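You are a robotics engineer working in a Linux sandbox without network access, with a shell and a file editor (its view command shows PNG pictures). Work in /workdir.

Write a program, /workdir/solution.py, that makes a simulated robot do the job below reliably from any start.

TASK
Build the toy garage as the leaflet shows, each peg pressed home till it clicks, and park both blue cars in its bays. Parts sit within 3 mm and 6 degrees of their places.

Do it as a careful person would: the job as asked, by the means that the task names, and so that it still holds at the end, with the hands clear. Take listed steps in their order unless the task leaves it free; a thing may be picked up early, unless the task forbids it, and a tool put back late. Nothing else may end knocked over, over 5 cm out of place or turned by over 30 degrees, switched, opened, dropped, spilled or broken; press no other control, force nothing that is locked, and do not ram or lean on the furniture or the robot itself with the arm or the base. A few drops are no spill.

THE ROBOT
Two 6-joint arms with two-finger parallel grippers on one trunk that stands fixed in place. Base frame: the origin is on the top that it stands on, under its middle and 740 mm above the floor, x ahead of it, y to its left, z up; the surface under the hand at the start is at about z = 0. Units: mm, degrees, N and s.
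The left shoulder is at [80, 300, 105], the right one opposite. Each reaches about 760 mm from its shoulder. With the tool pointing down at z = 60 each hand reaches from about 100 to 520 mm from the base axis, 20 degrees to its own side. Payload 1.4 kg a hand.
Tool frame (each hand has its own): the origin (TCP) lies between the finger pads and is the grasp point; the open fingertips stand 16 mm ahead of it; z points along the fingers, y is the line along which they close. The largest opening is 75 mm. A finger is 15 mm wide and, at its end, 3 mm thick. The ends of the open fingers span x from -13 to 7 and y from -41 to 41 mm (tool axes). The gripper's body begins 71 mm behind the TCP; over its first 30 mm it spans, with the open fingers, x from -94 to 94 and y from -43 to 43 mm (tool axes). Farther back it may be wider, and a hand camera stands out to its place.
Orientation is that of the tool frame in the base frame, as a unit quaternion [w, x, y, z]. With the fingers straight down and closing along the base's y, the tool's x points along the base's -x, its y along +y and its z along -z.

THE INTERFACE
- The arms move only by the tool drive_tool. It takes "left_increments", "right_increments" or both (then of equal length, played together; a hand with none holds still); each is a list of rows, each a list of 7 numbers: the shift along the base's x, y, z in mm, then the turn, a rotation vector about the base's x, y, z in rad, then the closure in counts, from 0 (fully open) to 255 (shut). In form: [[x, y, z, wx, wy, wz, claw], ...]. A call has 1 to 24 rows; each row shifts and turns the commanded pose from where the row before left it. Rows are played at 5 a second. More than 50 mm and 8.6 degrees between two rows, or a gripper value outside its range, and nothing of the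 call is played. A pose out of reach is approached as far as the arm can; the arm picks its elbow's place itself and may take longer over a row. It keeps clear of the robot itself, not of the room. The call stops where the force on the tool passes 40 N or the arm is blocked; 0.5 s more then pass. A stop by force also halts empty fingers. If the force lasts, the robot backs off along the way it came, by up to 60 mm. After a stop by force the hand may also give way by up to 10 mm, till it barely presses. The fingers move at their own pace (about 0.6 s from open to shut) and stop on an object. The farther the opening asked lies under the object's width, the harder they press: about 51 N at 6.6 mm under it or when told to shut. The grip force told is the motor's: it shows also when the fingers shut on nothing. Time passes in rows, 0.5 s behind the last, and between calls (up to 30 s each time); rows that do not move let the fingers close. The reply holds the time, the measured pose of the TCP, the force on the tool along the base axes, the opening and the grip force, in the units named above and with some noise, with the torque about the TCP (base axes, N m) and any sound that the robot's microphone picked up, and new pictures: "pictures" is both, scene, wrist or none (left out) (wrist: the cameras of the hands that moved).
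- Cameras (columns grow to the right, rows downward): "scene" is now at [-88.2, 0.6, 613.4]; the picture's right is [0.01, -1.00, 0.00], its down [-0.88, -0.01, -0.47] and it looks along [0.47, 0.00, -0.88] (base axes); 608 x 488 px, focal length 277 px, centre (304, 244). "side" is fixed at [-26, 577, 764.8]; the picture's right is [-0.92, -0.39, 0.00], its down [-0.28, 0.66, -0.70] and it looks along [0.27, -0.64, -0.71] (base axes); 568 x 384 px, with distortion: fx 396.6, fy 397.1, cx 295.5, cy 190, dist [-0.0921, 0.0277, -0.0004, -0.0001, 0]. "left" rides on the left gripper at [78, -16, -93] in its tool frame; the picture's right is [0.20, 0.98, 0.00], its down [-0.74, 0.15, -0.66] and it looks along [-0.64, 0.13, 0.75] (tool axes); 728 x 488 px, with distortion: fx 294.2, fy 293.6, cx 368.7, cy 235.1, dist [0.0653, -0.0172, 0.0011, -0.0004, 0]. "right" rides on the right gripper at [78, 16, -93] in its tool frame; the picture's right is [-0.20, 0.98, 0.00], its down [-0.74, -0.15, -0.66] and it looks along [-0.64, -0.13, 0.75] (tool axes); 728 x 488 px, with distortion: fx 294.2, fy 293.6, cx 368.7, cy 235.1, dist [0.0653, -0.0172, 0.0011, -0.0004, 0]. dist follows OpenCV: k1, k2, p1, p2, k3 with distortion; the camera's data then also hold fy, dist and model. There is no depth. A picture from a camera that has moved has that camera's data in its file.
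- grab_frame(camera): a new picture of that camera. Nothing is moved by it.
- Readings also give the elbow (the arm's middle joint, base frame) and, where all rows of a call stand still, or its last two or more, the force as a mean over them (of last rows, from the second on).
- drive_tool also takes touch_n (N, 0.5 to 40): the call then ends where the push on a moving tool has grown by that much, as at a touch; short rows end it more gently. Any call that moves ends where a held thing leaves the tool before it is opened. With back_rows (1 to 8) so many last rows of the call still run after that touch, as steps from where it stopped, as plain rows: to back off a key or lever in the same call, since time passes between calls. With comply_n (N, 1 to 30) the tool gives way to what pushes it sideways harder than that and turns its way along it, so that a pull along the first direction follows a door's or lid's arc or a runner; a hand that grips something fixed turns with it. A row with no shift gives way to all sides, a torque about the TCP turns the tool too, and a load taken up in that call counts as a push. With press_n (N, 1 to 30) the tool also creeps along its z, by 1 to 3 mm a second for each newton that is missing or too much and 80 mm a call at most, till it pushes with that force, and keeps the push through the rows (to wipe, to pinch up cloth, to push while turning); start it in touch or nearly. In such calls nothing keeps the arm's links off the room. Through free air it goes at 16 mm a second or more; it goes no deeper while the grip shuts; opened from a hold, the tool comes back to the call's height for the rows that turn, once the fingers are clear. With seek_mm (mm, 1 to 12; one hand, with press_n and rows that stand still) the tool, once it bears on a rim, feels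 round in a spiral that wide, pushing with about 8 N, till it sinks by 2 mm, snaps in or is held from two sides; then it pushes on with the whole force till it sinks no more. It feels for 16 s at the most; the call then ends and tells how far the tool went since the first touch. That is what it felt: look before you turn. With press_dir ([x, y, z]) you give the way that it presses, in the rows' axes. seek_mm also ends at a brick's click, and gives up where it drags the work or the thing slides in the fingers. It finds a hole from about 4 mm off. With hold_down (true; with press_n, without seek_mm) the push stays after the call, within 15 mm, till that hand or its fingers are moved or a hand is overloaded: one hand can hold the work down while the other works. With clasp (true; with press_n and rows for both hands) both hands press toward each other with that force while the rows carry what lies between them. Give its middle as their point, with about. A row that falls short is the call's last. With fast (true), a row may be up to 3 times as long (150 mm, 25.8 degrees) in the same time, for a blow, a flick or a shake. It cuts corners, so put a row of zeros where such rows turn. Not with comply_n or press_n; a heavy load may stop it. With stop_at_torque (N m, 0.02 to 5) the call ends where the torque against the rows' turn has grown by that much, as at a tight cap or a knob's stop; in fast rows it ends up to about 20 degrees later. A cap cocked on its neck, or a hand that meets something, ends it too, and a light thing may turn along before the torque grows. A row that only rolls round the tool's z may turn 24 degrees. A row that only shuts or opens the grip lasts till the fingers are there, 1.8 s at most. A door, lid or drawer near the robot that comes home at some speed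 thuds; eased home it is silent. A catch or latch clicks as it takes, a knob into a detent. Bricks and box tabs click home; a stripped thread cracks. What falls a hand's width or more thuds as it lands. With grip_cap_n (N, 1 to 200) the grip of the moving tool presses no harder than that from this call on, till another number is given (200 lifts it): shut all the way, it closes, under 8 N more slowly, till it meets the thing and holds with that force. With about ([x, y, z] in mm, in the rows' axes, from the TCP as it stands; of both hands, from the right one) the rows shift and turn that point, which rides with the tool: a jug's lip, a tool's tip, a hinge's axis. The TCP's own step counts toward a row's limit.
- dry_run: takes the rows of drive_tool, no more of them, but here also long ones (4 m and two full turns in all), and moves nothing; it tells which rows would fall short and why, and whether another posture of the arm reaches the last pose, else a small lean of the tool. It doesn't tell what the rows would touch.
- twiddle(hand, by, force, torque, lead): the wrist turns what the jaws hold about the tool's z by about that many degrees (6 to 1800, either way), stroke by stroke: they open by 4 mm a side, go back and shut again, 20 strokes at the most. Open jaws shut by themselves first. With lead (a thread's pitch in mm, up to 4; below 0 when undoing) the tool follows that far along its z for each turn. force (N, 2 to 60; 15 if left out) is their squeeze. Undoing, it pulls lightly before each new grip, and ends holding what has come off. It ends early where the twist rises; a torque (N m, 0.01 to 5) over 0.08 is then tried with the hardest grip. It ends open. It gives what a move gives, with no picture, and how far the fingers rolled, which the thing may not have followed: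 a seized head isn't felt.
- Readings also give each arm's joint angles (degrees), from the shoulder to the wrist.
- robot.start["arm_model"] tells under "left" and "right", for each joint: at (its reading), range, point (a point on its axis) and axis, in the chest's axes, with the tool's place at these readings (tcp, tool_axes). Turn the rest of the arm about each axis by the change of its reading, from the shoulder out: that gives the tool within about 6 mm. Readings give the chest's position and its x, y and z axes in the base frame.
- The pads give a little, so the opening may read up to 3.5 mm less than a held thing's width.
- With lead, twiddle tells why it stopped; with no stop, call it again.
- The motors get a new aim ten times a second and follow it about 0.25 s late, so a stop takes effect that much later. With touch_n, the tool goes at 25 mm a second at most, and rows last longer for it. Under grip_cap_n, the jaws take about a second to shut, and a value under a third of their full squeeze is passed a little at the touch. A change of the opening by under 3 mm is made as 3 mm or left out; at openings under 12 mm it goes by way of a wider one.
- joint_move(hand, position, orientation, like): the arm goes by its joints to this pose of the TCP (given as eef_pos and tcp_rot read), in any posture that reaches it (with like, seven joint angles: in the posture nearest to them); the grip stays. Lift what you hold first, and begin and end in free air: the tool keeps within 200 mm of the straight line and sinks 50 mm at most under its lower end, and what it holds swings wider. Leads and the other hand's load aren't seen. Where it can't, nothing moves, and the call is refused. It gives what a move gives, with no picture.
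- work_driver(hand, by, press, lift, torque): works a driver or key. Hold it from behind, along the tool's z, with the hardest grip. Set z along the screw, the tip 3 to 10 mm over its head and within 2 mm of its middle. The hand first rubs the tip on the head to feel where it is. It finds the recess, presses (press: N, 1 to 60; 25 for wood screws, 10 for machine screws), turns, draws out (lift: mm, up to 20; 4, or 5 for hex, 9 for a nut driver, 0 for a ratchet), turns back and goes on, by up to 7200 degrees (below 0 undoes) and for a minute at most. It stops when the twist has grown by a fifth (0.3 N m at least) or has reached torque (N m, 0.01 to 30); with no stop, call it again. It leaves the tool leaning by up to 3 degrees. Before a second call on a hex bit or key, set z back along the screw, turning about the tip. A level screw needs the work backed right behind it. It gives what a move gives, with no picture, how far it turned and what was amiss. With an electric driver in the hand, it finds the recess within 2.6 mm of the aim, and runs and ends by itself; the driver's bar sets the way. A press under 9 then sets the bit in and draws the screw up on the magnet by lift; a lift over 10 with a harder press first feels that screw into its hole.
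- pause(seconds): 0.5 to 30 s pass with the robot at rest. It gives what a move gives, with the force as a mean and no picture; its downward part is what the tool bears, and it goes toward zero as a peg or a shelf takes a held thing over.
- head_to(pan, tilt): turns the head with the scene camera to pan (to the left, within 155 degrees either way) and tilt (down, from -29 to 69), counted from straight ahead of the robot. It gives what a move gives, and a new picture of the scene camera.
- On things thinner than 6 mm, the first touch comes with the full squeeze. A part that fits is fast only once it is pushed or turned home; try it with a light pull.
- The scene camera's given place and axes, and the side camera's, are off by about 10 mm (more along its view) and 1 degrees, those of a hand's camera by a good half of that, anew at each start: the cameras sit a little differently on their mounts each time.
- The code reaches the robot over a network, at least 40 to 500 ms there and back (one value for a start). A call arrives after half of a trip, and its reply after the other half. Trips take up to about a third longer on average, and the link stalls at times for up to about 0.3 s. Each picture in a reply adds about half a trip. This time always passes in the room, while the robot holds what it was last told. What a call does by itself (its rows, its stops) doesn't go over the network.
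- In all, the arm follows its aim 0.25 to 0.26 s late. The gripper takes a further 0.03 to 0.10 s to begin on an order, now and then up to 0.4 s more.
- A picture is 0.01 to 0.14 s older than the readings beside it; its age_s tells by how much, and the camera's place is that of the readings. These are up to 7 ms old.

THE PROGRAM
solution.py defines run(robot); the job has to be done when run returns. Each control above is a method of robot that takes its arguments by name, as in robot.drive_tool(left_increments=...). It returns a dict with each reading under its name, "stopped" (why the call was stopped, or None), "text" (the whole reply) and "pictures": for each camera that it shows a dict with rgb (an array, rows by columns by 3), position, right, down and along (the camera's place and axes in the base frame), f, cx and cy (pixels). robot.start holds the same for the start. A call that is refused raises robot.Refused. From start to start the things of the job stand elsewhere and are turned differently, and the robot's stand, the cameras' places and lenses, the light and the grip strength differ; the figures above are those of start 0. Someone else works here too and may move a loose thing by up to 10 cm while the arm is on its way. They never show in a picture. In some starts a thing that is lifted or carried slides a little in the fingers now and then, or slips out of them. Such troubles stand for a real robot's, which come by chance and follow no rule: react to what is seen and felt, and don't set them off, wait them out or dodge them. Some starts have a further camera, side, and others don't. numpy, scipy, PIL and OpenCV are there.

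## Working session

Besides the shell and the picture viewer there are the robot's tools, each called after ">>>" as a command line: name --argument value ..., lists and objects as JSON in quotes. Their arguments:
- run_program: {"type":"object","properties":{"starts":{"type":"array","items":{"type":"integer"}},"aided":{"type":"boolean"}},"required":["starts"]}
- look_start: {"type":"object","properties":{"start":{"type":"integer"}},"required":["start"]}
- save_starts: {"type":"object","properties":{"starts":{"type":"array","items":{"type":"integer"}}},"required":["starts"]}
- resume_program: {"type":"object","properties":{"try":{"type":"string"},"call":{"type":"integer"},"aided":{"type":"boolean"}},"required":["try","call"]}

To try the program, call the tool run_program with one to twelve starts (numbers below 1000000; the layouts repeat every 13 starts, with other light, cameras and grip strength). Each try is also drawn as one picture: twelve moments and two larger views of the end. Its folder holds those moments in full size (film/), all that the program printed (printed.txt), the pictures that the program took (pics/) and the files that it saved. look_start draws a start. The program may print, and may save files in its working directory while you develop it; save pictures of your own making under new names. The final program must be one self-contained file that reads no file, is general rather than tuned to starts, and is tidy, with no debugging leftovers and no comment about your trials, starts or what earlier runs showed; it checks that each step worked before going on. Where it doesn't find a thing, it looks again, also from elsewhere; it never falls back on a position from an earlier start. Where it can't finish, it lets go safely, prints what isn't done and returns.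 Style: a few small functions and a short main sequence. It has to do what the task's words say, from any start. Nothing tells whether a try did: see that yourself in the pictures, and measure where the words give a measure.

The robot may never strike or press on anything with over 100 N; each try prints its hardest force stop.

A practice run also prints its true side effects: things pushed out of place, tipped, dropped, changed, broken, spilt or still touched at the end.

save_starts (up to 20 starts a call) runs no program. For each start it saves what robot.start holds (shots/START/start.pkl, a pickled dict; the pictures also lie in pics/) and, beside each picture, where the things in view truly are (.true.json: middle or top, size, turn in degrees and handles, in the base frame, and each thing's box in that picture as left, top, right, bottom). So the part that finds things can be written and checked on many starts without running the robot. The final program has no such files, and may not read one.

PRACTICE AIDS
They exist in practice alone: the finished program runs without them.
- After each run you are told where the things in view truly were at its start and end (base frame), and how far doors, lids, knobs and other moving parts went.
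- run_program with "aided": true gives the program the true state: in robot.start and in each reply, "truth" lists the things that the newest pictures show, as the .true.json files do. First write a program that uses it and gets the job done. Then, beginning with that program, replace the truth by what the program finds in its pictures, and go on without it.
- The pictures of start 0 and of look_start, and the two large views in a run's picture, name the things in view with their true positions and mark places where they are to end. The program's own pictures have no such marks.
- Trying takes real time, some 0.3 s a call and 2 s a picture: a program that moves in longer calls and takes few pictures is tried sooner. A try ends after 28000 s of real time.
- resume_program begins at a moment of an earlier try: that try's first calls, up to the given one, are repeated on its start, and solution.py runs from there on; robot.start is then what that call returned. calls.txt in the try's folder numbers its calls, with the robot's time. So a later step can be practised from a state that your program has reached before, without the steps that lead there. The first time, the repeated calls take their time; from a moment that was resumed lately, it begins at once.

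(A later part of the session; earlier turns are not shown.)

View /workdir/tmp/m0.png

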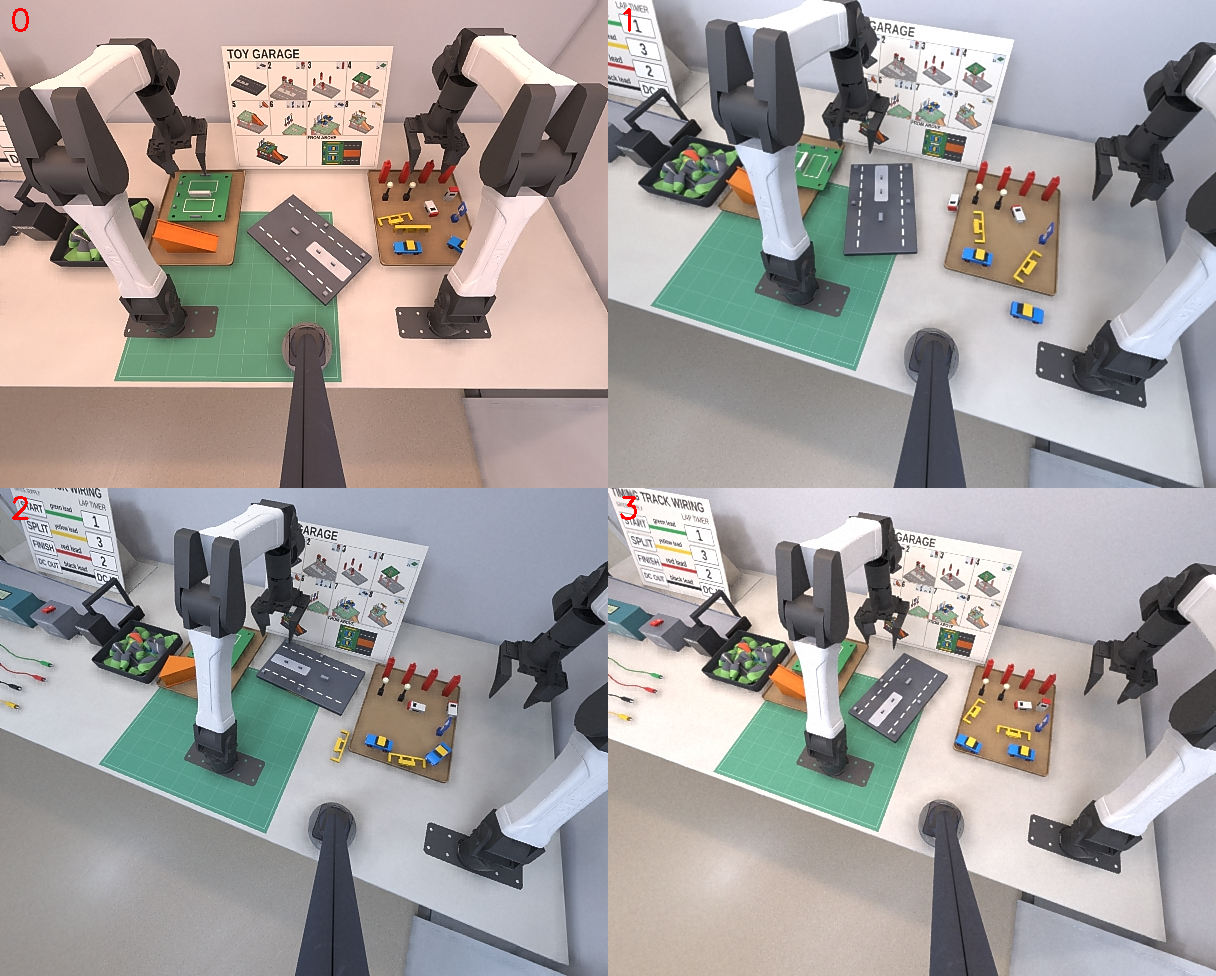

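View /workdir/tmp/m4.png

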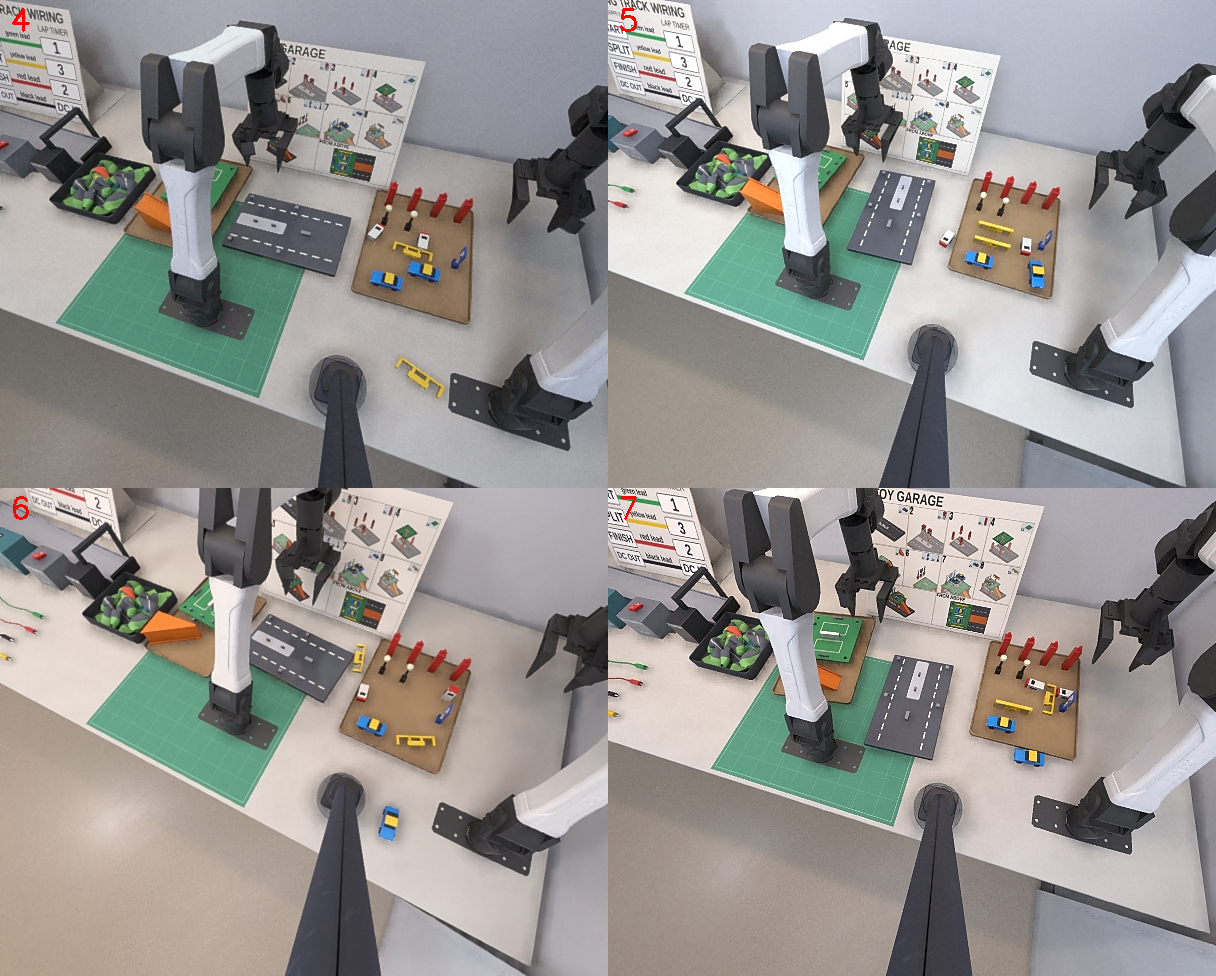

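View /workdir/tmp/m8.png

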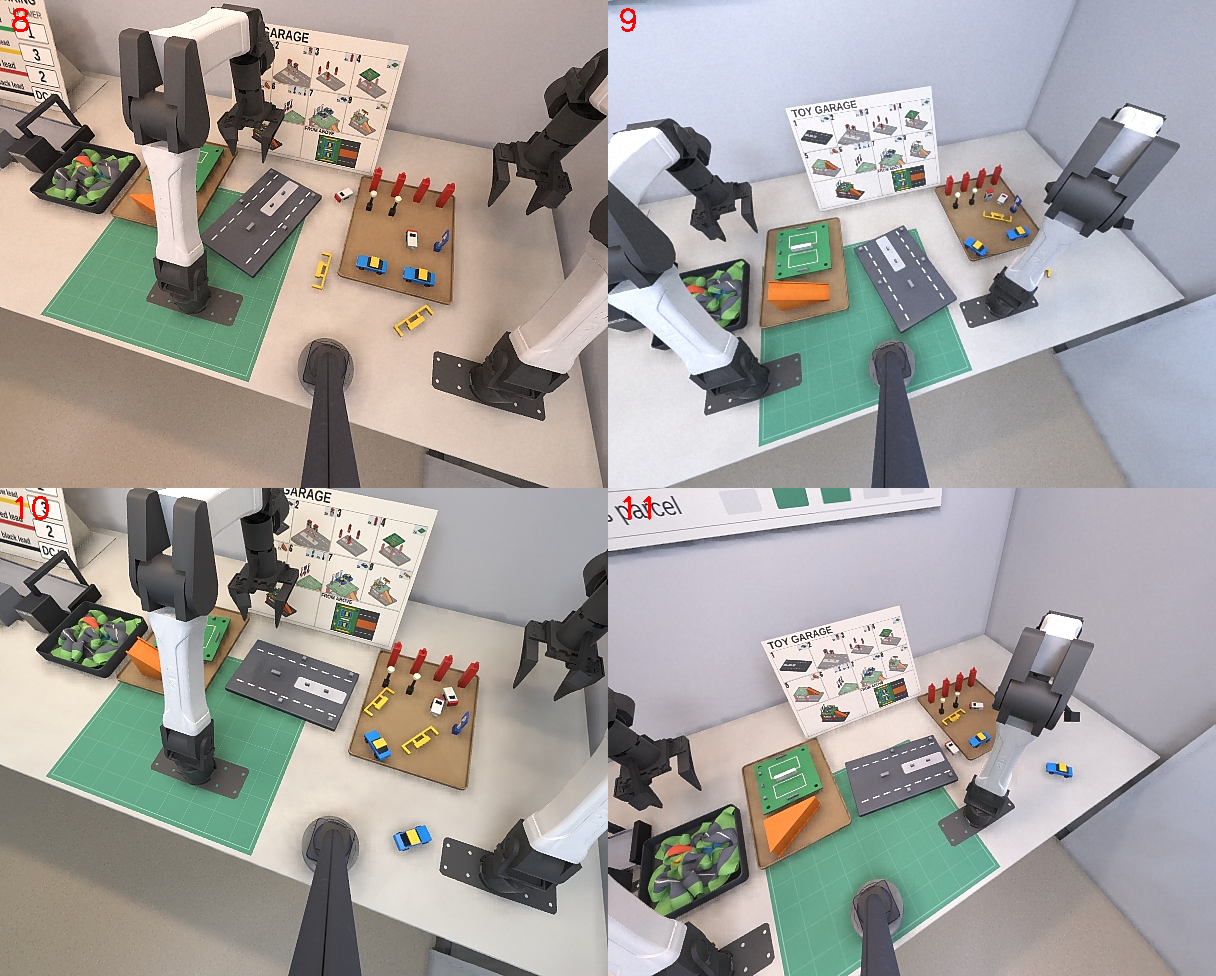

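>>> look_start --start 12

```text
clock: 0.0
left_eef_pos: [396.9, 294.7, 116.9]
left_tcp_rot: [-0.003, -0.004, 1.0, -0.005]
left_ft_force: [0.8, 0.3, -0.5]
left_wrist_torque: [-0.02, 0.0, 0.02]
left_gripper_width: 75.0
left_grip_force: 0.1
left_joint angles: [0.5, 24.7, 0.0, 76.3, 79.3, 89.4, 0.9]
left_elbow: [190.2, 299.0, 345.2]
right_eef_pos: [157.8, -537.9, 124.8]
right_tcp_rot: [-0.009, 0.004, 1.0, 0.004]
right_ft_force: [0.6, -0.2, 0.1]
right_wrist_torque: [0.02, 0.01, -0.01]
right_gripper_width: 75.0
right_grip_force: 0.1
right_joint angles: [-58.8, 1.9, 0.0, 102.9, 76.0, 90.6, -58.4]
right_elbow: [75.0, -324.2, 368.9]
chest position: [0.0, -0.1, 105.0]
chest axes: [[1.0, 0.0, 0.0], [0.0, 1.0, 0.0], [0.0, 0.0, 1.0]]
head pan, tilt: [-23.8, 59.1]
pictures: runs/002_start12/pics/000_scene.png, runs/002_start12/pics/000_right.png, runs/002_start12/pics/000_left.png, runs/002_start12/pics/000_side.png
```

View /workdir/runs/002_start12/pics/000_scene.png

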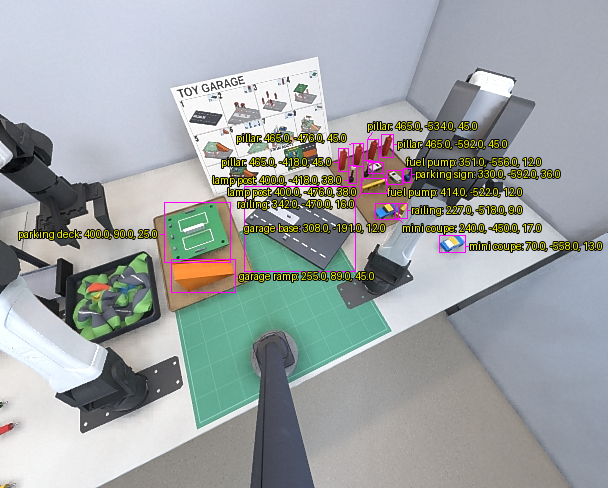

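```bash
cd /workdir; ls -R runs; python3 -c "
import cv2
im=cv2.imread('shots/0/pics/000_scene.png')
cv2.imwrite('tmp/leaf.png',cv2.resize(im[40:175,215:400],None,fx=6,fy=6,interpolation=cv2.INTER_CUBIC))
"
```

```text
runs:
002_start12

runs/002_start12:
pics

runs/002_start12/pics:
000_left.json
000_left.png
000_right.json
000_right.png
000_scene.json
000_scene.png
000_side.json
000_side.png
```

View /workdir/tmp/leaf.png

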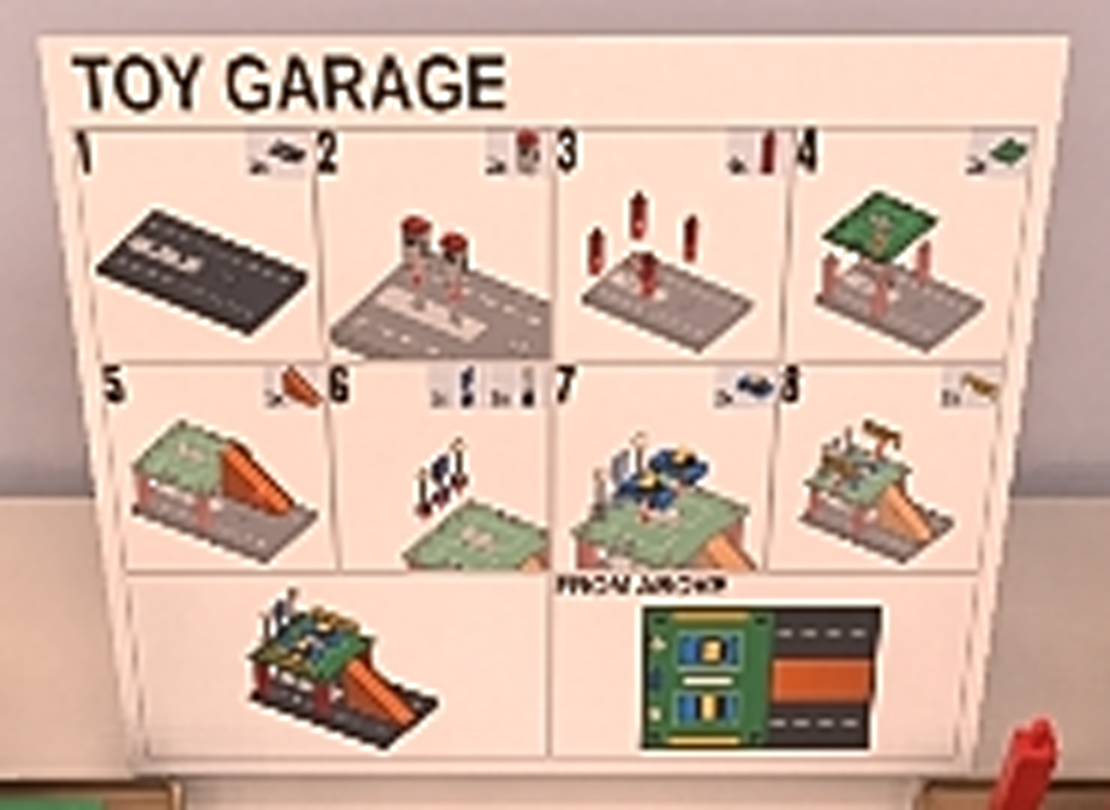

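```bash
cd /workdir; cat > tmp/k.py <<'E'
import pickle, numpy as np
from scipy.spatial.transform import Rotation as Ro
np.set_printoptions(precision=2,suppress=True,linewidth=150)
for s in (0,9):
  d=pickle.load(open(f'shots/{s}/start.pkl','rb'))
  for h in ('left','right'):
    m=d['arm_model'][h]
    at=np.array(m['at']);P=np.array(m['point']);A=np.array(m['axis'])
    q=np.array([0,0,0,90,0,90,0.])
    T=np.eye(4)
    print(s,h)
    for i in range(7):
        if i==2: continue
        a=A[i]/np.linalg.norm(A[i])
        print(i,T[:3,:3]@P[i]+T[:3,3],T[:3,:3]@a)
        R=Ro.from_rotvec(a*np.radians(q[i]-at[i])).as_matrix()
        M=np.eye(4);M[:3,:3]=R;M[:3,3]=P[i]-R@P[i]
        T=T@M
    print('tcp',T[:3,:3]@m['tcp']+T[:3,3]);print(T[:3,:3]@np.array(m['tool_axes']).T)
E
python3 tmp/k.py
```

```text
0 left
0 [ 60.  300.  -40.9] [ 0.  0. -1.]
1 [ 80.   299.99   0.  ] [0. 1. 0.]
3 [ 80.02 299.95 264.05] [ 0.  1. -0.]
4 [324.99 299.97 324.09] [ 0.  1. -0.]
5 [399.02 300.04 363.61] [ 0. -0.  1.]
6 [434.3  299.97 324.07] [-1.  0.  0.]
tcp [565.3  300.   280.06]
[[-0.  0.  1.]
 [-0.  1. -0.]
 [-1. -0. -0.]]
0 right
0 [  60.  -300.   -40.9] [0. 0. 1.]
1 [  80.   -300.01   -0.  ] [-0.  1.  0.]
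3 [  80.03 -299.97  264.02] [-0.  1. -0.]
4 [ 325.   -299.95  324.03] [-0.  1. -0.]
5 [ 398.97 -299.96  363.47] [-0. -0. -1.]
6 [ 434.31 -299.98  323.98] [ 1.  0. -0.]
tcp [ 565.29 -300.02  279.97]
[[-0. -0.  1.]
 [-0.  1.  0.]
 [-1. -0. -0.]]
9 left
0 [ 60.  300.  -40.9] [ 0.  0. -1.]
1 [ 80.   299.98  -0.  ] [0. 1. 0.]
3 [ 79.97 299.97 264.04] [ 0.  1. -0.]
4 [324.93 299.91 324.04] [0. 1. 0.]
5 [398.98 299.96 363.53] [ 0. -0.  1.]
6 [434.24 299.95 324.07] [-1.  0.  0.]
tcp [565.22 299.99 280.08]
[[-0.  0.  1.]
 [-0.  1. -0.]
 [-1. -0. -0.]]
9 right
0 [  60.  -300.   -40.9] [0. 0. 1.]
1 [  80.01 -299.95   -0.  ] [-0.  1.  0.]
3 [  80.   -300.03  264.05] [-0.  1. -0.]
4 [ 325.04 -299.93  324.08] [-0.  1.  0.]
5 [ 399.   -300.01  363.5 ] [ 0.  0. -1.]
6 [ 434.35 -299.98  324.07] [ 1. -0.  0.]
tcp [ 565.32 -299.98  280.11]
[[ 0.  0.  1.]
 [-0.  1. -0.]
 [-1. -0.  0.]]
```

```bash
cd /workdir
cat > solution.py <<'E'
import os, sys, time, pickle
import numpy as np
from scipy.spatial.transform import Rotation as Ro
np.set_printoptions(precision=2, suppress=True, linewidth=150)

def pose(r, h):
    q = r[h + '_tcp_rot']
    return np.array(r[h + '_eef_pos']), Ro.from_quat([q[1], q[2], q[3], q[0]])

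def run(robot):
    print(os.getcwd(), os.listdir('.'), os.path.exists('/workdir/shots'), os.cpu_count(), __file__ if '__file__' in globals() else None)
    r = robot.start
    print(r.keys())
    cmd = {h: pose(r, h) for h in ('left', 'right')}
    log = []
    def go(h, p, R, pic='wrist', claw=0):
        p0, R0 = cmd[h]
        d = np.array(p) - p0; w = (R * R0.inv()).as_rotvec()
        n = int(max(1, np.ceil(np.linalg.norm(d) / 30), np.ceil(np.linalg.norm(w) / 0.12)))
        rows = [list(d / n) + list(w / n) + [claw]] * n + [[0] * 6 + [claw]] * 2
        t = time.time()
        while rows:
            r = robot.drive_tool(**{h + '_increments': [[float(x) for x in a] for a in rows[:24]]}, **({'pictures': pic} if len(rows) <= 24 and pic else {}))
            rows = rows[24:]
        cmd[h] = (np.array(p, float), R)
        pm, Rm = pose(r, h)
        print(h, 'cmd', np.array(p), 'err', pm - p, np.degrees((Rm * R.inv()).as_rotvec()), r[h + '_ft_force'], r[h + '_joint angles'], r['stopped'], 'clock', r['clock'], 'real %.1f' % (time.time() - t))
        log.append(r)
        return r
    down = Ro.from_quat([0, 1, 0, 0])
    def ori(yaw, pitch):
        return Ro.from_euler('z', yaw, degrees=True) * Ro.from_euler('y', -pitch, degrees=True) * down
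    go('right', [380, -290, 200], ori(0, 20), None)
    r = go('right', [450, -100, 260], ori(12, 40))
    print(r['text'])
    go('right', [500, -120, 260], ori(12, 35))
    go('right', [500, -40, 260], ori(12, 35))
    go('right', [500, 40, 260], ori(12, 35))
    go('right', [490, 110, 260], ori(12, 35))
    go('right', [470, 110, 190], ori(12, 35))
    go('right', [470, 40, 190], ori(12, 35))
    go('right', [470, -40, 190], ori(12, 35))
    go('right', [470, -110, 190], ori(12, 35))
    go('right', [450, -90, 120], ori(12, 35))
    go('right', [450, 60, 120], ori(12, 35))
    for k in range(3):
        r = robot.drive_tool(right_increments=[[0] * 7] * 2)
        print(r['right_eef_pos'], r['right_tcp_rot'], r['clock'])
    go('right', [350, 0, 150], ori(30, 0))
    print(robot.dry_run(right_increments=[[300, 0, 0, 0, 0, 0, 0]]))
    pickle.dump(log, open('log.pkl', 'wb'))
E
```

```text
(no output)
```

>>> run_program --starts '[0]' --aided true

```text
start 0: the program ran to its end; ended at 24 s after 17 calls; force stops 0; side effects: none; picture: runs/003_start0/film.png
truly, at the start (base frame, mm): garage base middle [253.0, -2.0, 12.0], turned 46.0 degrees; parking deck middle [399.0, 291.0, 25.0], turned -90.0 degrees; mini coupe middle [240.0, -250.0, 17.0], turned -90.0 degrees; mini coupe middle [242.0, -386.0, 17.0], turned -132.0 degrees; fuel pump middle [361.0, -336.0, 12.0], turned -78.0 degrees; fuel pump middle [400.0, -392.0, 27.0], turned -90.0 degrees; pillar middle [465.0, -218.0, 45.0], turned -90.0 degrees; pillar middle [465.0, -276.0, 45.0], turned -90.0 degrees; pillar middle [465.0, -334.0, 45.0], turned -90.0 degrees; pillar middle [465.0, -392.0, 45.0], turned -90.0 degrees; garage ramp middle [254.0, 289.0, 45.0],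 turned -90.0 degrees; lamp post middle [400.0, -218.0, 38.0], turned -90.0 degrees; lamp post middle [400.0, -276.0, 38.0], turned -90.0 degrees; parking sign middle [330.0, -392.0, 36.0], turned -90.0 degrees; railing middle [328.0, -234.0, 9.0], turned 103.0 degrees; railing middle [294.0, -270.0, 16.0], turned -90.0 degrees
truly, at the end (base frame, mm): garage base middle [253.0, -2.0, 12.0], turned 46.0 degrees; parking deck middle [399.0, 291.0, 25.0], turned -90.0 degrees; mini coupe middle [240.0, -250.0, 17.0], turned -90.0 degrees; mini coupe middle [242.0, -386.0, 17.0], turned -132.0 degrees; fuel pump middle [361.0, -336.0, 12.0], turned -78.0 degrees; fuel pump middle [400.0, -392.0, 27.0], turned -90.0 degrees; pillar middle [465.0, -218.0, 45.0], turned -90.0 degrees; pillar middle [465.0, -276.0, 45.0], turned -90.0 degrees; pillar middle [465.0, -334.0, 45.0], turned -90.0 degrees; pillar middle [465.0, -392.0, 45.0], turned -90.0 degrees; garage ramp middle [254.0, 289.0, 45.0], turned -90.0 degrees; lamp post middle [400.0, -218.0, 38.0], turned -90.0 degrees; lamp post middle [400.0, -276.0, 38.0], turned -90.0 degrees; parking sign middle [330.0, -392.0, 36.0], turned -90.0 degrees; railing middle [328.0, -234.0, 9.0], turned 103.0 degrees; railing middle [294.0, -270.0, 16.0], turned -90.0 degrees
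4 at its end (1 is at the shoulder); short by 241.0 mm and 0.0 degrees; no clear posture reaches the last pose from here)', 'right hand would fall short': 'row 1 (row 1: joint 4 at its end (1 is at the shoulder); short by 241.0 mm and 0.0 degrees; no clear posture reaches the last pose from here)', 'truth': [{'name': 'garage base', 'centre': [253.0, -2.0, 12.0], 'size': [280.0, 170.0, 24.0], 'yaw': 46.0, 'tilt': 0, 'foot_top_z': [0.0, 24.0]}, {'name': 'parking deck', 'centre': [399.0, 291.0, 25.0], 'size': [150.0, 164.0, 22.0], 'yaw': -90.0, 'tilt': 0, 'foot_top_z': [14.0, 36.0]}, {'name': 'mini coupe', 'centre': [240.0, -250.0, 17.0], 'size': [66.0, 32.0, 26.0], 'yaw': -90.0, 'tilt': 0, 'foot_top_z': [4.0, 30.0]}, {'name': 'mini coupe', 'centre': [242.0, -386.0, 17.0], 'size': [66.0, 32.0, 26.0], 'yaw': -132.0, 'tilt': 0, 'foot_top_z': [4.0, 30.0]}, {'name': 'fuel pump', 'centre': [361.0, -336.0, 12.0], 'size': [27.0, 16.0, 45.0], 'yaw': -78.0, 'tilt': 89, 'foot_top_z': [4.0, 20.0]}, {'name': 'fuel pump', 'centre': [400.0, -392.0, 27.0], 'size': [27.0, 16.0, 45.0], 'yaw': -90.0, 'tilt': 0, 'foot_top_z': [4.0, 49.0]}, {'name': 'pillar', 'centre': [465.0, -218.0, 45.0], 'size': [18.0, 18.0, 82.0], 'yaw': -90.0, 'tilt': 0, 'foot_top_z': [4.0, 86.0]}, {'name': 'pillar', 'centre': [465.0, -276.0, 45.0], 'size': [18.0, 18.0, 82.0], 'yaw': -90.0, 'tilt': 0, 'foot_top_z': [4.0, 86.0]}, {'name': 'pillar', 'centre': [465.0, -334.0, 45.0], 'size': [18.0, 18.0, 82.0], 'yaw': -90.0, 'tilt': 0, 'foot_top_z': [4.0, 86.0]}, {'name': 'pillar', 'centre': [465.0, -392.0, 45.0], 'size': [18.0, 18.0, 82.0], 'yaw': -90.0, 'tilt': 0, 'foot_top_z': [4.0, 86.0]}, {'name': 'garage ramp', 'centre': [254.0, 289.0, 45.0], 'size': [121.0, 48.0, 82.0], 'yaw': -90.0, 'tilt': 0, 'foot_top_z': [4.0, 86.0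]}, {'name': 'lamp post', 'centre': [400.0, -218.0, 38.0], 'size': [15.0, 15.0, 67.0], 'yaw': -90.0, 'tilt': 0, 'foot_top_z': [4.0, 71.0]}, {'name': 'lamp post', 'centre': [400.0, -276.0, 38.0], 'size': [15.0, 15.0, 67.0], 'yaw': -90.0, 'tilt': 0, 'foot_top_z': [4.0, 71.0]}, {'name': 'parking sign', 'centre': [330.0, -392.0, 36.0], 'size': [13.0, 28.0, 63.0], 'yaw': -90.0, 'tilt': 0, 'foot_top_z': [4.0, 67.0]}, {'name': 'railing', 'centre': [328.0, -234.0, 9.0], 'size': [90.0, 9.0, 24.0], 'yaw': 103.0, 'tilt': 90, 'foot_top_z': [4.0, 13.0]}, {'name': 'railing', 'centre': [294.0, -270.0, 16.0], 'size': [90.0, 9.0, 24.0], 'yaw': -90.0, 'tilt': 0, 'foot_top_z': [4.0, 28.0]}], 'pictures': {}}
```

```bash
cd /workdir; ls runs/003_start0 runs/003_start0/pics | tr '\n' ' '; cut -c1-400 runs/003_start0/printed.txt; head -5 runs/003_start0/calls.txt | cut -c1-300; cut -c1-600 runs/003_start0/pics/003_right.true.json
```

```text
runs/003_start0: calls.txt film film.png log.pkl pics printed.txt solution.py  runs/003_start0/pics: 000_left.json 000_left.png 000_right.json 000_right.png 000_scene.json 000_scene.png 000_side.json 000_side.png 002_right.json 002_right.png 003_right.json 003_right.png 005_right.json 005_right.png 006_right.json 006_right.png 007_right.json 007_right.png 008_right.json 008_right.png 009_right.json 009_right.png 011_right.json 011_right.png 012_right.json 012_right.png 013_right.json 013_right.png 015_right.json 015_right.png 019_right.json 019_right.png /workdir/runs/003_start0 ['.link', 'solution.py', 'printed.txt', 'pics'] True 2 solution.py
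dict_keys(['stopped', 'text', 'clock', 'left_eef_pos', 'left_tcp_rot', 'left_ft_force', 'left_wrist_torque', 'left_gripper_width', 'left_grip_force', 'left_joint angles', 'left_elbow', 'right_eef_pos', 'right_tcp_rot', 'right_ft_force', 'right_wrist_torque', 'right_gripper_width', 'right_grip_force', 'right_joint angles', 'right_elbow', 'chest position', 'chest axes', 'head pan, tilt', 'truth', 'p
right cmd [ 380 -290  200] err [-0.9 -1.2 -1.5] [0.39 1.11 0.42] [1.3, -0.6, 1.4] [1.4, 4.6, 0.0, 82.6, 73.9, 90.0, 1.0] None clock 1.6 real 1.1
right cmd [ 450 -100  260] err [-7.  -3.3 -1.4] [-0.41  0.94  0.59] [-2.2, -1.1, -2.4] [30.0, 16.2, 0.0, 60.3, 65.9, 101.0, 13.6] None clock 4.2 real 2.3
clock: 4.2
left_eef_pos: [396.9, 294.1, 117.4]
left_tcp_rot: [-0.003, -0.001, 1.0, -0.006]
left_ft_force: [0.4, 0.5, 0.2]
left_mean force: [-0.26, -0.08, 0.37]
left_wrist_torque: [-0.01, -0.04, 0.0]
left_gripper_width: 75.0
left_grip_force: 0.0
left_joint angles: [0.6, 24.6, 0.0, 76.3, 79.3, 89.3, 0.7]
left_elbow: [189.9, 299.0, 344.8]
right_eef_pos: [443.0, -103.3, 258.6]
right_tcp_rot: [0.332, -0.104, 0.937, 0.035]
right_ft_force: [-2.2, -1.1, -2.4]
right_mean force: [-1.66, -0.86, -1.42]
right_wrist_torque: [-0.01, 0.02, 0.03]
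right_gripper_width: 75.0
right_grip_force: 0.0
right_joint angles: [30.0, 16.2, 0.0, 60.3, 65.9, 101.0, 13.6]
right_elbow: [141.0, -252.9, 358.9]
right joints allow a turn about the tool's z of: [100.0, -130.0]
chest position: [-0.0, 0.0, 104.9]
chest axes: [[1.0, 0.0, 0.0], [0.0, 1.0, 0.0], [0.0, 0.0, 1.0]]
head pan, tilt: [0.5, 61.7]
right cmd [ 500 -120  260] err [0.6 0.2 5.4] [ 0.55 -1.74 -0.57] [-1.5, -1.0, -0.7] [23.8, 39.9, 0.0, 19.3, 84.5, 97.2, 10.1] None clock 5.6 real 1.3
right cmd [500 -40 260] err [ -0.5 -79.5   5.8] [ 0.49 -1.49 -0.46] [-1.3, -0.3, 0.2] [23.9, 40.6, 0.0, 17.7, 85.7, 97.2, 10.1] None clock 6.4 real 1.1
right cmd [500  40 260] err [  -2.6 -153.9    5.1] [ 0.43 -1.53  0.13] [-1.1, -0.2, -0.5] [24.7, 41.6, 0.0, 16.0, 86.6, 97.3, 10.2] None clock 7.2 real 1.0
right cmd [490 110 260] err [   2.7 -211.5    4. ] [ 0.68 -1.4   0.81] [0.2, -1.2, 0.0] [26.3, 42.1, 0.0, 15.2, 86.9, 97.7, 11.1] None clock 8.2 real 1.6
right cmd [470 110 190] err [   6.2 -211.3  -12.9] [-0.45  1.03  0.53] [3.0, 1.3, 1.7] [27.4, 22.2, 0.0, 69.6, 55.2, 98.5, 12.3] None clock 9.8 real 1.7
right cmd [470  40 190] err [   5.5 -208.7  -10.3] [-0.61  0.58 -0.74] [3.0, 0.2, 1.7] [18.6, 15.2, 0.0, 78.7, 52.1, 94.5, 5.9] None clock 11.4 real 1.6
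right cmd [470 -40 190] err [   5.6 -209.1   -9. ] [-0.24  0.62 -0.75] [1.9, 0.8, 1.3] [6.4, 11.0, 0.0, 83.6, 51.1, 87.4, -4.0] None clock 13.1 real 2.1
right cmd [ 470 -110  190] err [   7.3 -209.5   -8.7] [-0.01 -0.2  -0.82] [0.8, 0.7, -0.3] [-4.9, 10.7, 0.0, 84.0, 51.1, 80.9, -13.3] None clock 14.7 real 1.5
right cmd [450 -90 120] err [   4.4 -210.7   -8.1] [0.35 0.65 0.41] [1.7, -2.1, 1.7] [-2.5, 5.9, 0.0, 105.1, 35.4, 81.2, -12.1] None clock 16.5 real 2.0
right cmd [450  60 120] err [   0.8 -210.5   -3.6] [ 0.36 -0.7   0.85] [-1.1, -1.7, -1.5] [22.2, 9.6, 0.0, 100.5, 34.5, 95.3, 7.7] None clock 18.5 real 2.1
[450.9, -150.5, 116.5] [0.305, -0.105, 0.946, 0.035] 19.5
[451.0, -150.4, 116.6] [0.305, -0.105, 0.946, 0.035] 20.5
[451.1, -150.4, 116.7] [0.305, -0.105, 0.946, 0.036] 21.5
right cmd [350   0 150] err [   3.3 -208.7   -2.6] [ 0.16 -1.5  -0.45] [-2.0, -0.7, -1.4] [19.0, 16.3, 0.0, 80.6, 81.7, 90.3, -10.7] None clock 23.6 real 2.6
{'stopped': None, 'text': 'right hand would fall short: row 1 (row 1: joint 4 at its end (1 is at the shoulder); short by 241.0 mm and 0.0 degrees; no clear posture reaches the last pose from here)', 'right hand would fall short': 'row 1 (row 1: joint 4 at its end (1 is at the shoulder); short by 241.0 mm and 0.0 degrees; no clear posture reaches the last pose from here)', 'truth': [{'name': 'gara
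1 1.6 s drive_tool
2 4.2 s drive_tool
3 5.6 s drive_tool
4 6.4 s drive_tool
5 7.2 s drive_toolcut: runs/003_start0/pics/003_right.true.json: No such file or directory
```

```bash
cd /workdir; cat > mont.py <<'E'
import sys, cv2, numpy as np
out, cols, scale = sys.argv[1], int(sys.argv[2]), float(sys.argv[3])
ims=[]
for f in sys.argv[4:]:
    im=cv2.imread(f); im=cv2.resize(im,None,fx=scale,fy=scale,interpolation=cv2.INTER_AREA if scale<1 else cv2.INTER_CUBIC)
    cv2.putText(im,f.split('/')[-1][:-4],(5,20),0,0.6,(0,0,255),2); ims.append(im)
H=max(i.shape[0] for i in ims);W=max(i.shape[1] for i in ims)
ims=[cv2.copyMakeBorder(i,0,H-i.shape[0],0,W-i.shape[1],0) for i in ims]
while len(ims)%cols: ims.append(ims[0]*0)
cv2.imwrite(out,np.vstack([np.hstack(ims[k:k+cols]) for k in range(0,len(ims),cols)]))
E
cd runs/003_start0/pics; python3 /workdir/mont.py /workdir/tmp/m.png 2 0.9 002_right.png 003_right.png 007_right.png 015_right.png
```

```text
(no output)
```

View /workdir/tmp/m.png

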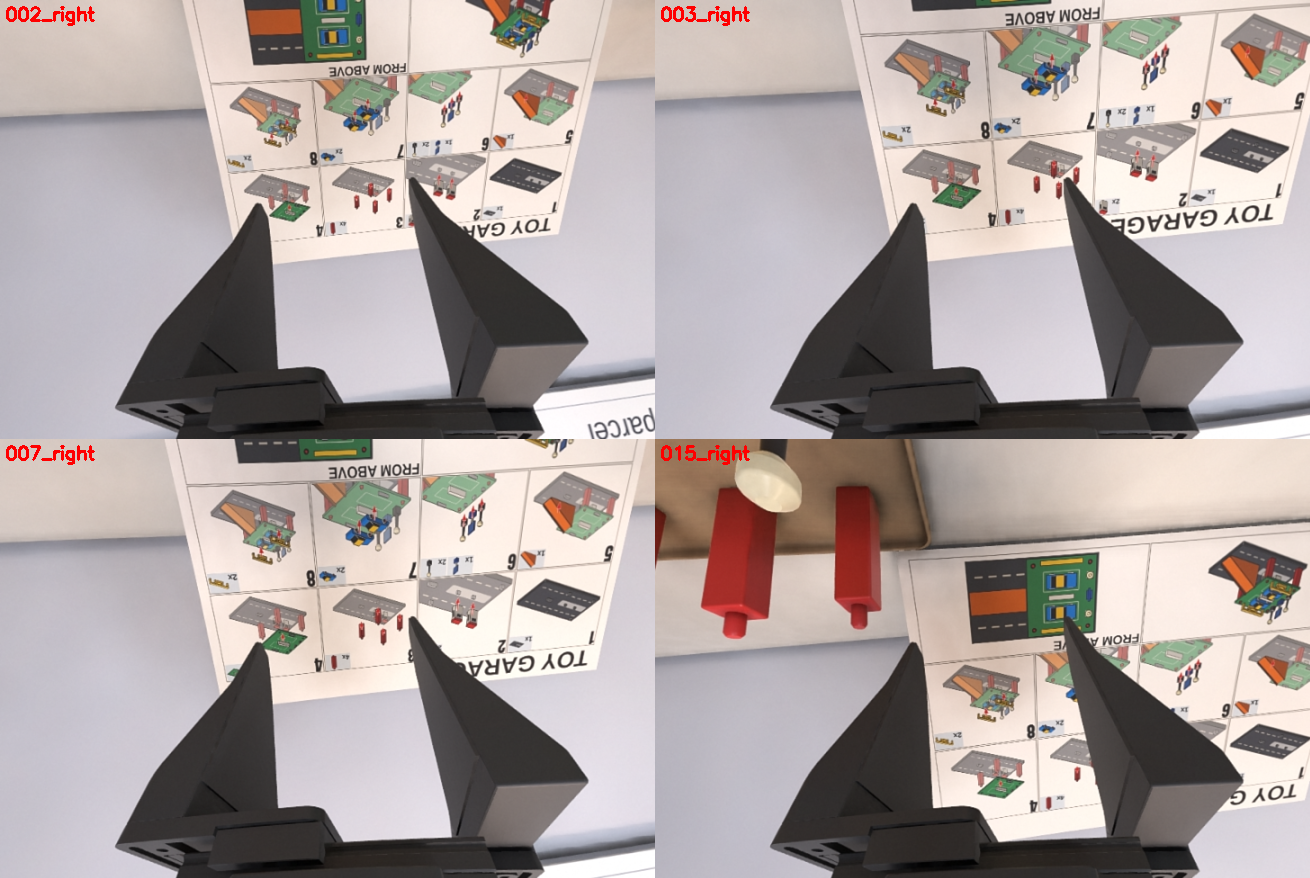

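```bash
cd /workdir; mkdir -p dev; cat > dev/kin.py <<'E'
import numpy as np
from scipy.spatial.transform import Rotation as Ro
np.set_printoptions(precision=2, suppress=True, linewidth=170)
SIDE={'left':1,'right':-1}
def T(p=(0,0,0),R=None):
    M=np.eye(4); M[:3,3]=p
    if R is not None: M[:3,:3]=R
    return M
def rot(axis,deg):
    if isinstance(axis,str): axis=np.eye(3)['xyz'.index(axis)]
    return T(R=Ro.from_rotvec(np.asarray(axis,float)*np.radians(deg)).as_matrix())
def inv(M): return T(-M[:3,:3].T@M[:3,3],M[:3,:3].T)
def app(M,P): return np.asarray(P,float)@M[:3,:3].T+M[:3,3]
def rv(M): return Ro.from_matrix(M[:3,:3]).as_rotvec()
DOWN=rot('y',180)
def tool(p,yaw,pitch=0,roll=0): return T(p)@rot('z',yaw)@rot('y',-pitch)@DOWN@rot('z',roll)
# own joint convention: q=[az, sh, el, wp, wy, roll]; readings -> own
def own(h,a):
    s=-SIDE[h]
    return np.array([s*a[0],a[1],a[3],a[4],-s*(a[5]-90),s*a[6]],float)
def frames(h,q):
    F=[T([60,300*SIDE[h],0])@rot('z',q[0])]
    F.append(F[-1]@T([20,0,105])@rot('y',q[1]))
    F.append(F[-1]@T([0,0,264])@rot('y',q[2]-90))
    F.append(F[-1]@T([245,0,60])@rot('y',q[3]))
    F.append(F[-1]@T([74,0,0])@rot('z',q[4]))
    F.append(F[-1]@rot('x',q[5]))
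    F.append(F[-1]@T([166.3,0,-44])@rot('y',90))
    return F
def fk(h,q): return frames(h,q)[-1]
def ik(h,M):
    x,z=M[:3,0],M[:3,2]
    W=M[:3,3]-44*x-166.3*z-[60,300*SIDE[h],105]
    az=np.arctan2(W[1],W[0]); c,s=np.cos(az),np.sin(az)
    zr,zt=c*z[0]+s*z[1],-s*z[0]+c*z[1]
    wy=np.arcsin(np.clip(zt,-1,1)); ph=np.arctan2(-z[2],zr)
    r=np.hypot(W[0],W[1])-20-74*np.cos(ph); hh=W[2]+74*np.sin(ph)
    L2=np.hypot(245,60); d=np.hypot(r,hh)
    ce=(d*d-264**2-L2**2)/(2*264*L2)
    if abs(ce)>1: return None
    e=np.arccos(ce)
    sh=np.arctan2(r,hh)-np.arctan2(L2*np.sin(e),264+L2*ce)
    el=e+np.arctan2(60,245)
    wp=ph-(sh+el-np.pi/2)
    q=np.degrees([az,sh,el,wp,wy,0])
    R=frames(h,q)[-1][:3,:3]
    q[5]=np.degrees(np.arctan2(R[:,1]@x,R[:,0]@x))
    return q
def ok(h,q,m=3):
    return q is not None and abs(q[0])<145 and -88+m<q[1]<118-m and 20<q[2]<175-m and abs(q[3])<88-m and abs(q[4])<88-m and abs(q[5])<118-m
def rpose(r,h):
    q=r[h+'_tcp_rot']
    return T(r[h+'_eef_pos'],Ro.from_quat([q[1],q[2],q[3],q[0]]).as_matrix())
class Rob:
    def __init__(s,robot):
        s.robot=robot; s.r=robot.start; s.cmd={h:rpose(s.r,h) for h in SIDE}; s.claw={h:0 for h in SIDE}; s.log=[]
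    def go(s,h,M,pic=None,still=2,joint=False,**kw):
        q1=ik(h,M)
        if not ok(h,q1): print('UNREACHABLE',M[:3,3],q1); return None
        M0=s.cmd[h]
        if joint:
            q0=ik(h,M0); n=1
            while True:
                path=[fk(h,q0+(q1-q0)*k/n) for k in range(n+1)]
                if all(np.linalg.norm(a[:3,3]-b[:3,3])<40 and np.linalg.norm(rv(b@inv(a)))<0.14 for a,b in zip(path,path[1:])): break
                n+=1
            rows=[[*(b[:3,3]-a[:3,3]),*rv(b@inv(a)),s.claw[h]] for a,b in zip(path,path[1:])]
        else:
            d=M[:3,3]-M0[:3,3]; w=rv(M@inv(M0))
            n=int(max(1,np.ceil(np.linalg.norm(d)/30),np.ceil(np.linalg.norm(w)/0.12)))
            rows=[[*(d/n),*(w/n),s.claw[h]]]*n
        rows=rows+[[0]*6+[s.claw[h]]]*still
        while rows:
            k=dict(kw)
            if len(rows)<=24 and pic: k['pictures']=pic
            r=s.robot.drive_tool(**{h+'_increments':[[float(x) for x in a] for a in rows[:24]]},**k)
            rows=rows[24:]
            if r['stopped']: break
        s.cmd[h]=M; s.r=r; m=rpose(r,h)
        print(h,'cmd',M[:3,3],'err',m[:3,3]-M[:3,3],np.degrees(rv(m@inv(M))),r[h+'_ft_force'],own(h,r[h+'_joint angles']),r[h+'_gripper_width'],r['stopped'],r['clock'])
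        r['hand']=h; r['cmd']=M; s.log.append(r)
        return r
if __name__=='__main__':
    import pickle
    for r in pickle.load(open('/workdir/runs/003_start0/log.pkl','rb'))[:5]+[pickle.load(open('/workdir/shots/9/start.pkl','rb'))]:
        for h in SIDE:
            q=own(h,r[h+'_joint angles']); M=rpose(r,h); F=fk(h,q)
            print(h,q,ik(h,M),F[:3,3]-M[:3,3],np.degrees(rv(F@inv(M))))
E
python3 dev/kin.py
```

```text
left [-0.6 24.6 76.3 79.3 -0.7 -0.7] [-0.59 24.73 76.17 79.44 -0.69 -0.7 ] [ 0.04 -0.1   0.1 ] [-0.01 -0.14 -0.01]
right [ 1.4  4.6 82.6 73.9 -0.   1. ] [ 1.4   4.62 82.56 73.92  0.05  1.07] [-0.05 -0.23 -0.05] [-0.07 -0.01  0.04]
left [-0.6 24.6 76.3 79.3 -0.7 -0.7] [-0.57 24.73 76.17 79.44 -0.69 -0.69] [ 0.04 -0.2   0.1 ] [-0.01 -0.14 -0.01]
right [ 30.   16.2  60.3  65.9 -11.   13.6] [ 30.07  16.18  60.31  65.87 -11.04  13.63] [ 0.14 -0.41 -0.17] [-0.01  0.05 -0.02]
left [-0.6 24.6 76.3 79.3 -0.7 -0.7] [-0.56 24.72 76.17 79.44 -0.69 -0.79] [ 0.04 -0.2   0.1 ] [-0.01 -0.14 -0.13]
right [23.8 39.9 19.3 84.5 -7.2 10.1] [23.85 40.13 18.82 84.86 -7.25 10.1 ] [ 0.44 -0.09  0.09] [ 0.08 -0.08 -0.02]
left [-0.6 24.6 76.3 79.3 -0.7 -0.7] [-0.57 24.73 76.17 79.44 -0.69 -0.69] [ 0.04 -0.2   0.1 ] [-0.01 -0.14 -0.01]
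right [23.9 40.6 17.7 85.7 -7.2 10.1] None [-0.14 -0.23 -0.15] [ 0.02 -0.05 -0.02]
left [-0.6 24.6 76.3 79.3 -0.7 -0.7] [-0.57 24.73 76.17 79.44 -0.69 -0.69] [ 0.04 -0.2   0.1 ] [-0.01 -0.14 -0.01]
right [24.7 41.6 16.  86.6 -7.3 10.2] [24.69 41.02 17.02 86.02 -7.37 10.2 ] [-0.06  0.3  -0.68] [-0.01  0.15  0.05]
left [-0.5 24.7 76.3 79.2 -0.7 -0.7] [-0.51 24.7  76.27 79.25 -0.69 -0.74] [ 0.09  0.09 -0.13] [-0.01 -0.02 -0.03]
right [-58.8   1.9 102.9  76.   -0.5 -58.5] [-58.88   1.92 102.82  76.07  -0.45 -58.53] [ 0.17  0.13 -0.24] [-0.03  0.04  0.05]
```

```bash
cd /workdir; cat > solution.py <<'E'
import sys, pickle
sys.path.insert(0, '/workdir/dev')
from kin import *

def run(robot):
    R = Rob(robot)
    up = np.array([np.sin(np.radians(32)), 0, np.cos(np.radians(32))]); n = np.array([-up[2], 0, up[0]])
    for h, sg in (('right', -1), ('left', 1)):
        R.go(h, tool([400, 290 * sg, 200], 0, 25))
        for s, y in ((250, 140), (250, 50), (160, 50), (160, 140), (85, 100)):
            p = np.array([500, y * sg, 0]) + up * s + n * 45
            R.go(h, tool(p, -sg * 12, 50 if s > 100 else 38), 'wrist')
        R.go(h, tool([400, 100 * sg, 200], 0, 25))
        R.go(h, tool([380, 300 * sg, 200], 0, 25))
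    # parts
    h = 'left'
    for p, yaw, pitch in (([400, 290, 130], 0, -10), ([440, 290, 70], 0, -10), ([380, 290, 70], 0, 0), ([400, 290, 80], 70, 0), ([400, 290, 80], -70, 0),
                          ([370, 290, 60], 0, 45), ([330, 290, 130], 0, 0), ([290, 290, 130], 0, -10), ([260, 270, 130], -80, 0), ([260, 310, 130], 80, 0),
                          ([260, 290, 130], -110, 10), ([260, 250, 130], 100, 25), ([260, 330, 130], -100, 25), ([260, 290, 130], -40, 0)):
        R.go(h, tool(p, yaw, pitch), 'wrist', joint=True)
    R.go(h, tool([330, 400, 200], 0, 10), joint=True)
    h = 'right'
    for p, yaw, pitch in (([400, -290, 130], 0, -10), ([400, -340, 110], 0, 0), ([380, -380, 110], 0, 0), ([350, -330, 100], 60, 0), ([350, -350, 100], -80, 0), ([350, -370, 100], -100, 20),
                          ([340, -250, 70], 0, 0), ([300, -250, 70], 0, -10), ([290, -260, 70], 70, 0), ([290, -250, 70], -70, 0), ([250, -250, 70], 0, 0), ([250, -250, 70], 80, 0), ([250, -250, 70], -80, 0), ([250, -380, 100], 0, 0),
                          ([280, -200, 130], 30, 0), ([280, -20, 130], 46, 0), ([320, 50, 70], 46, 0), ([250, 0, 60], 46, 0), ([210, -50, 60], 46, 0), ([210, -50, 60], 120, 0), ([210, -50, 60], -30, 0), ([260, 0, 130], 130, 0), ([260, 0, 130], -30, 0), ([300, 0, 230], 50, 15)):
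        R.go(h, tool(p, yaw, pitch), 'wrist', joint=True)
    pickle.dump(R.log, open('log.pkl', 'wb'))
E
```

```text
(no output)
```

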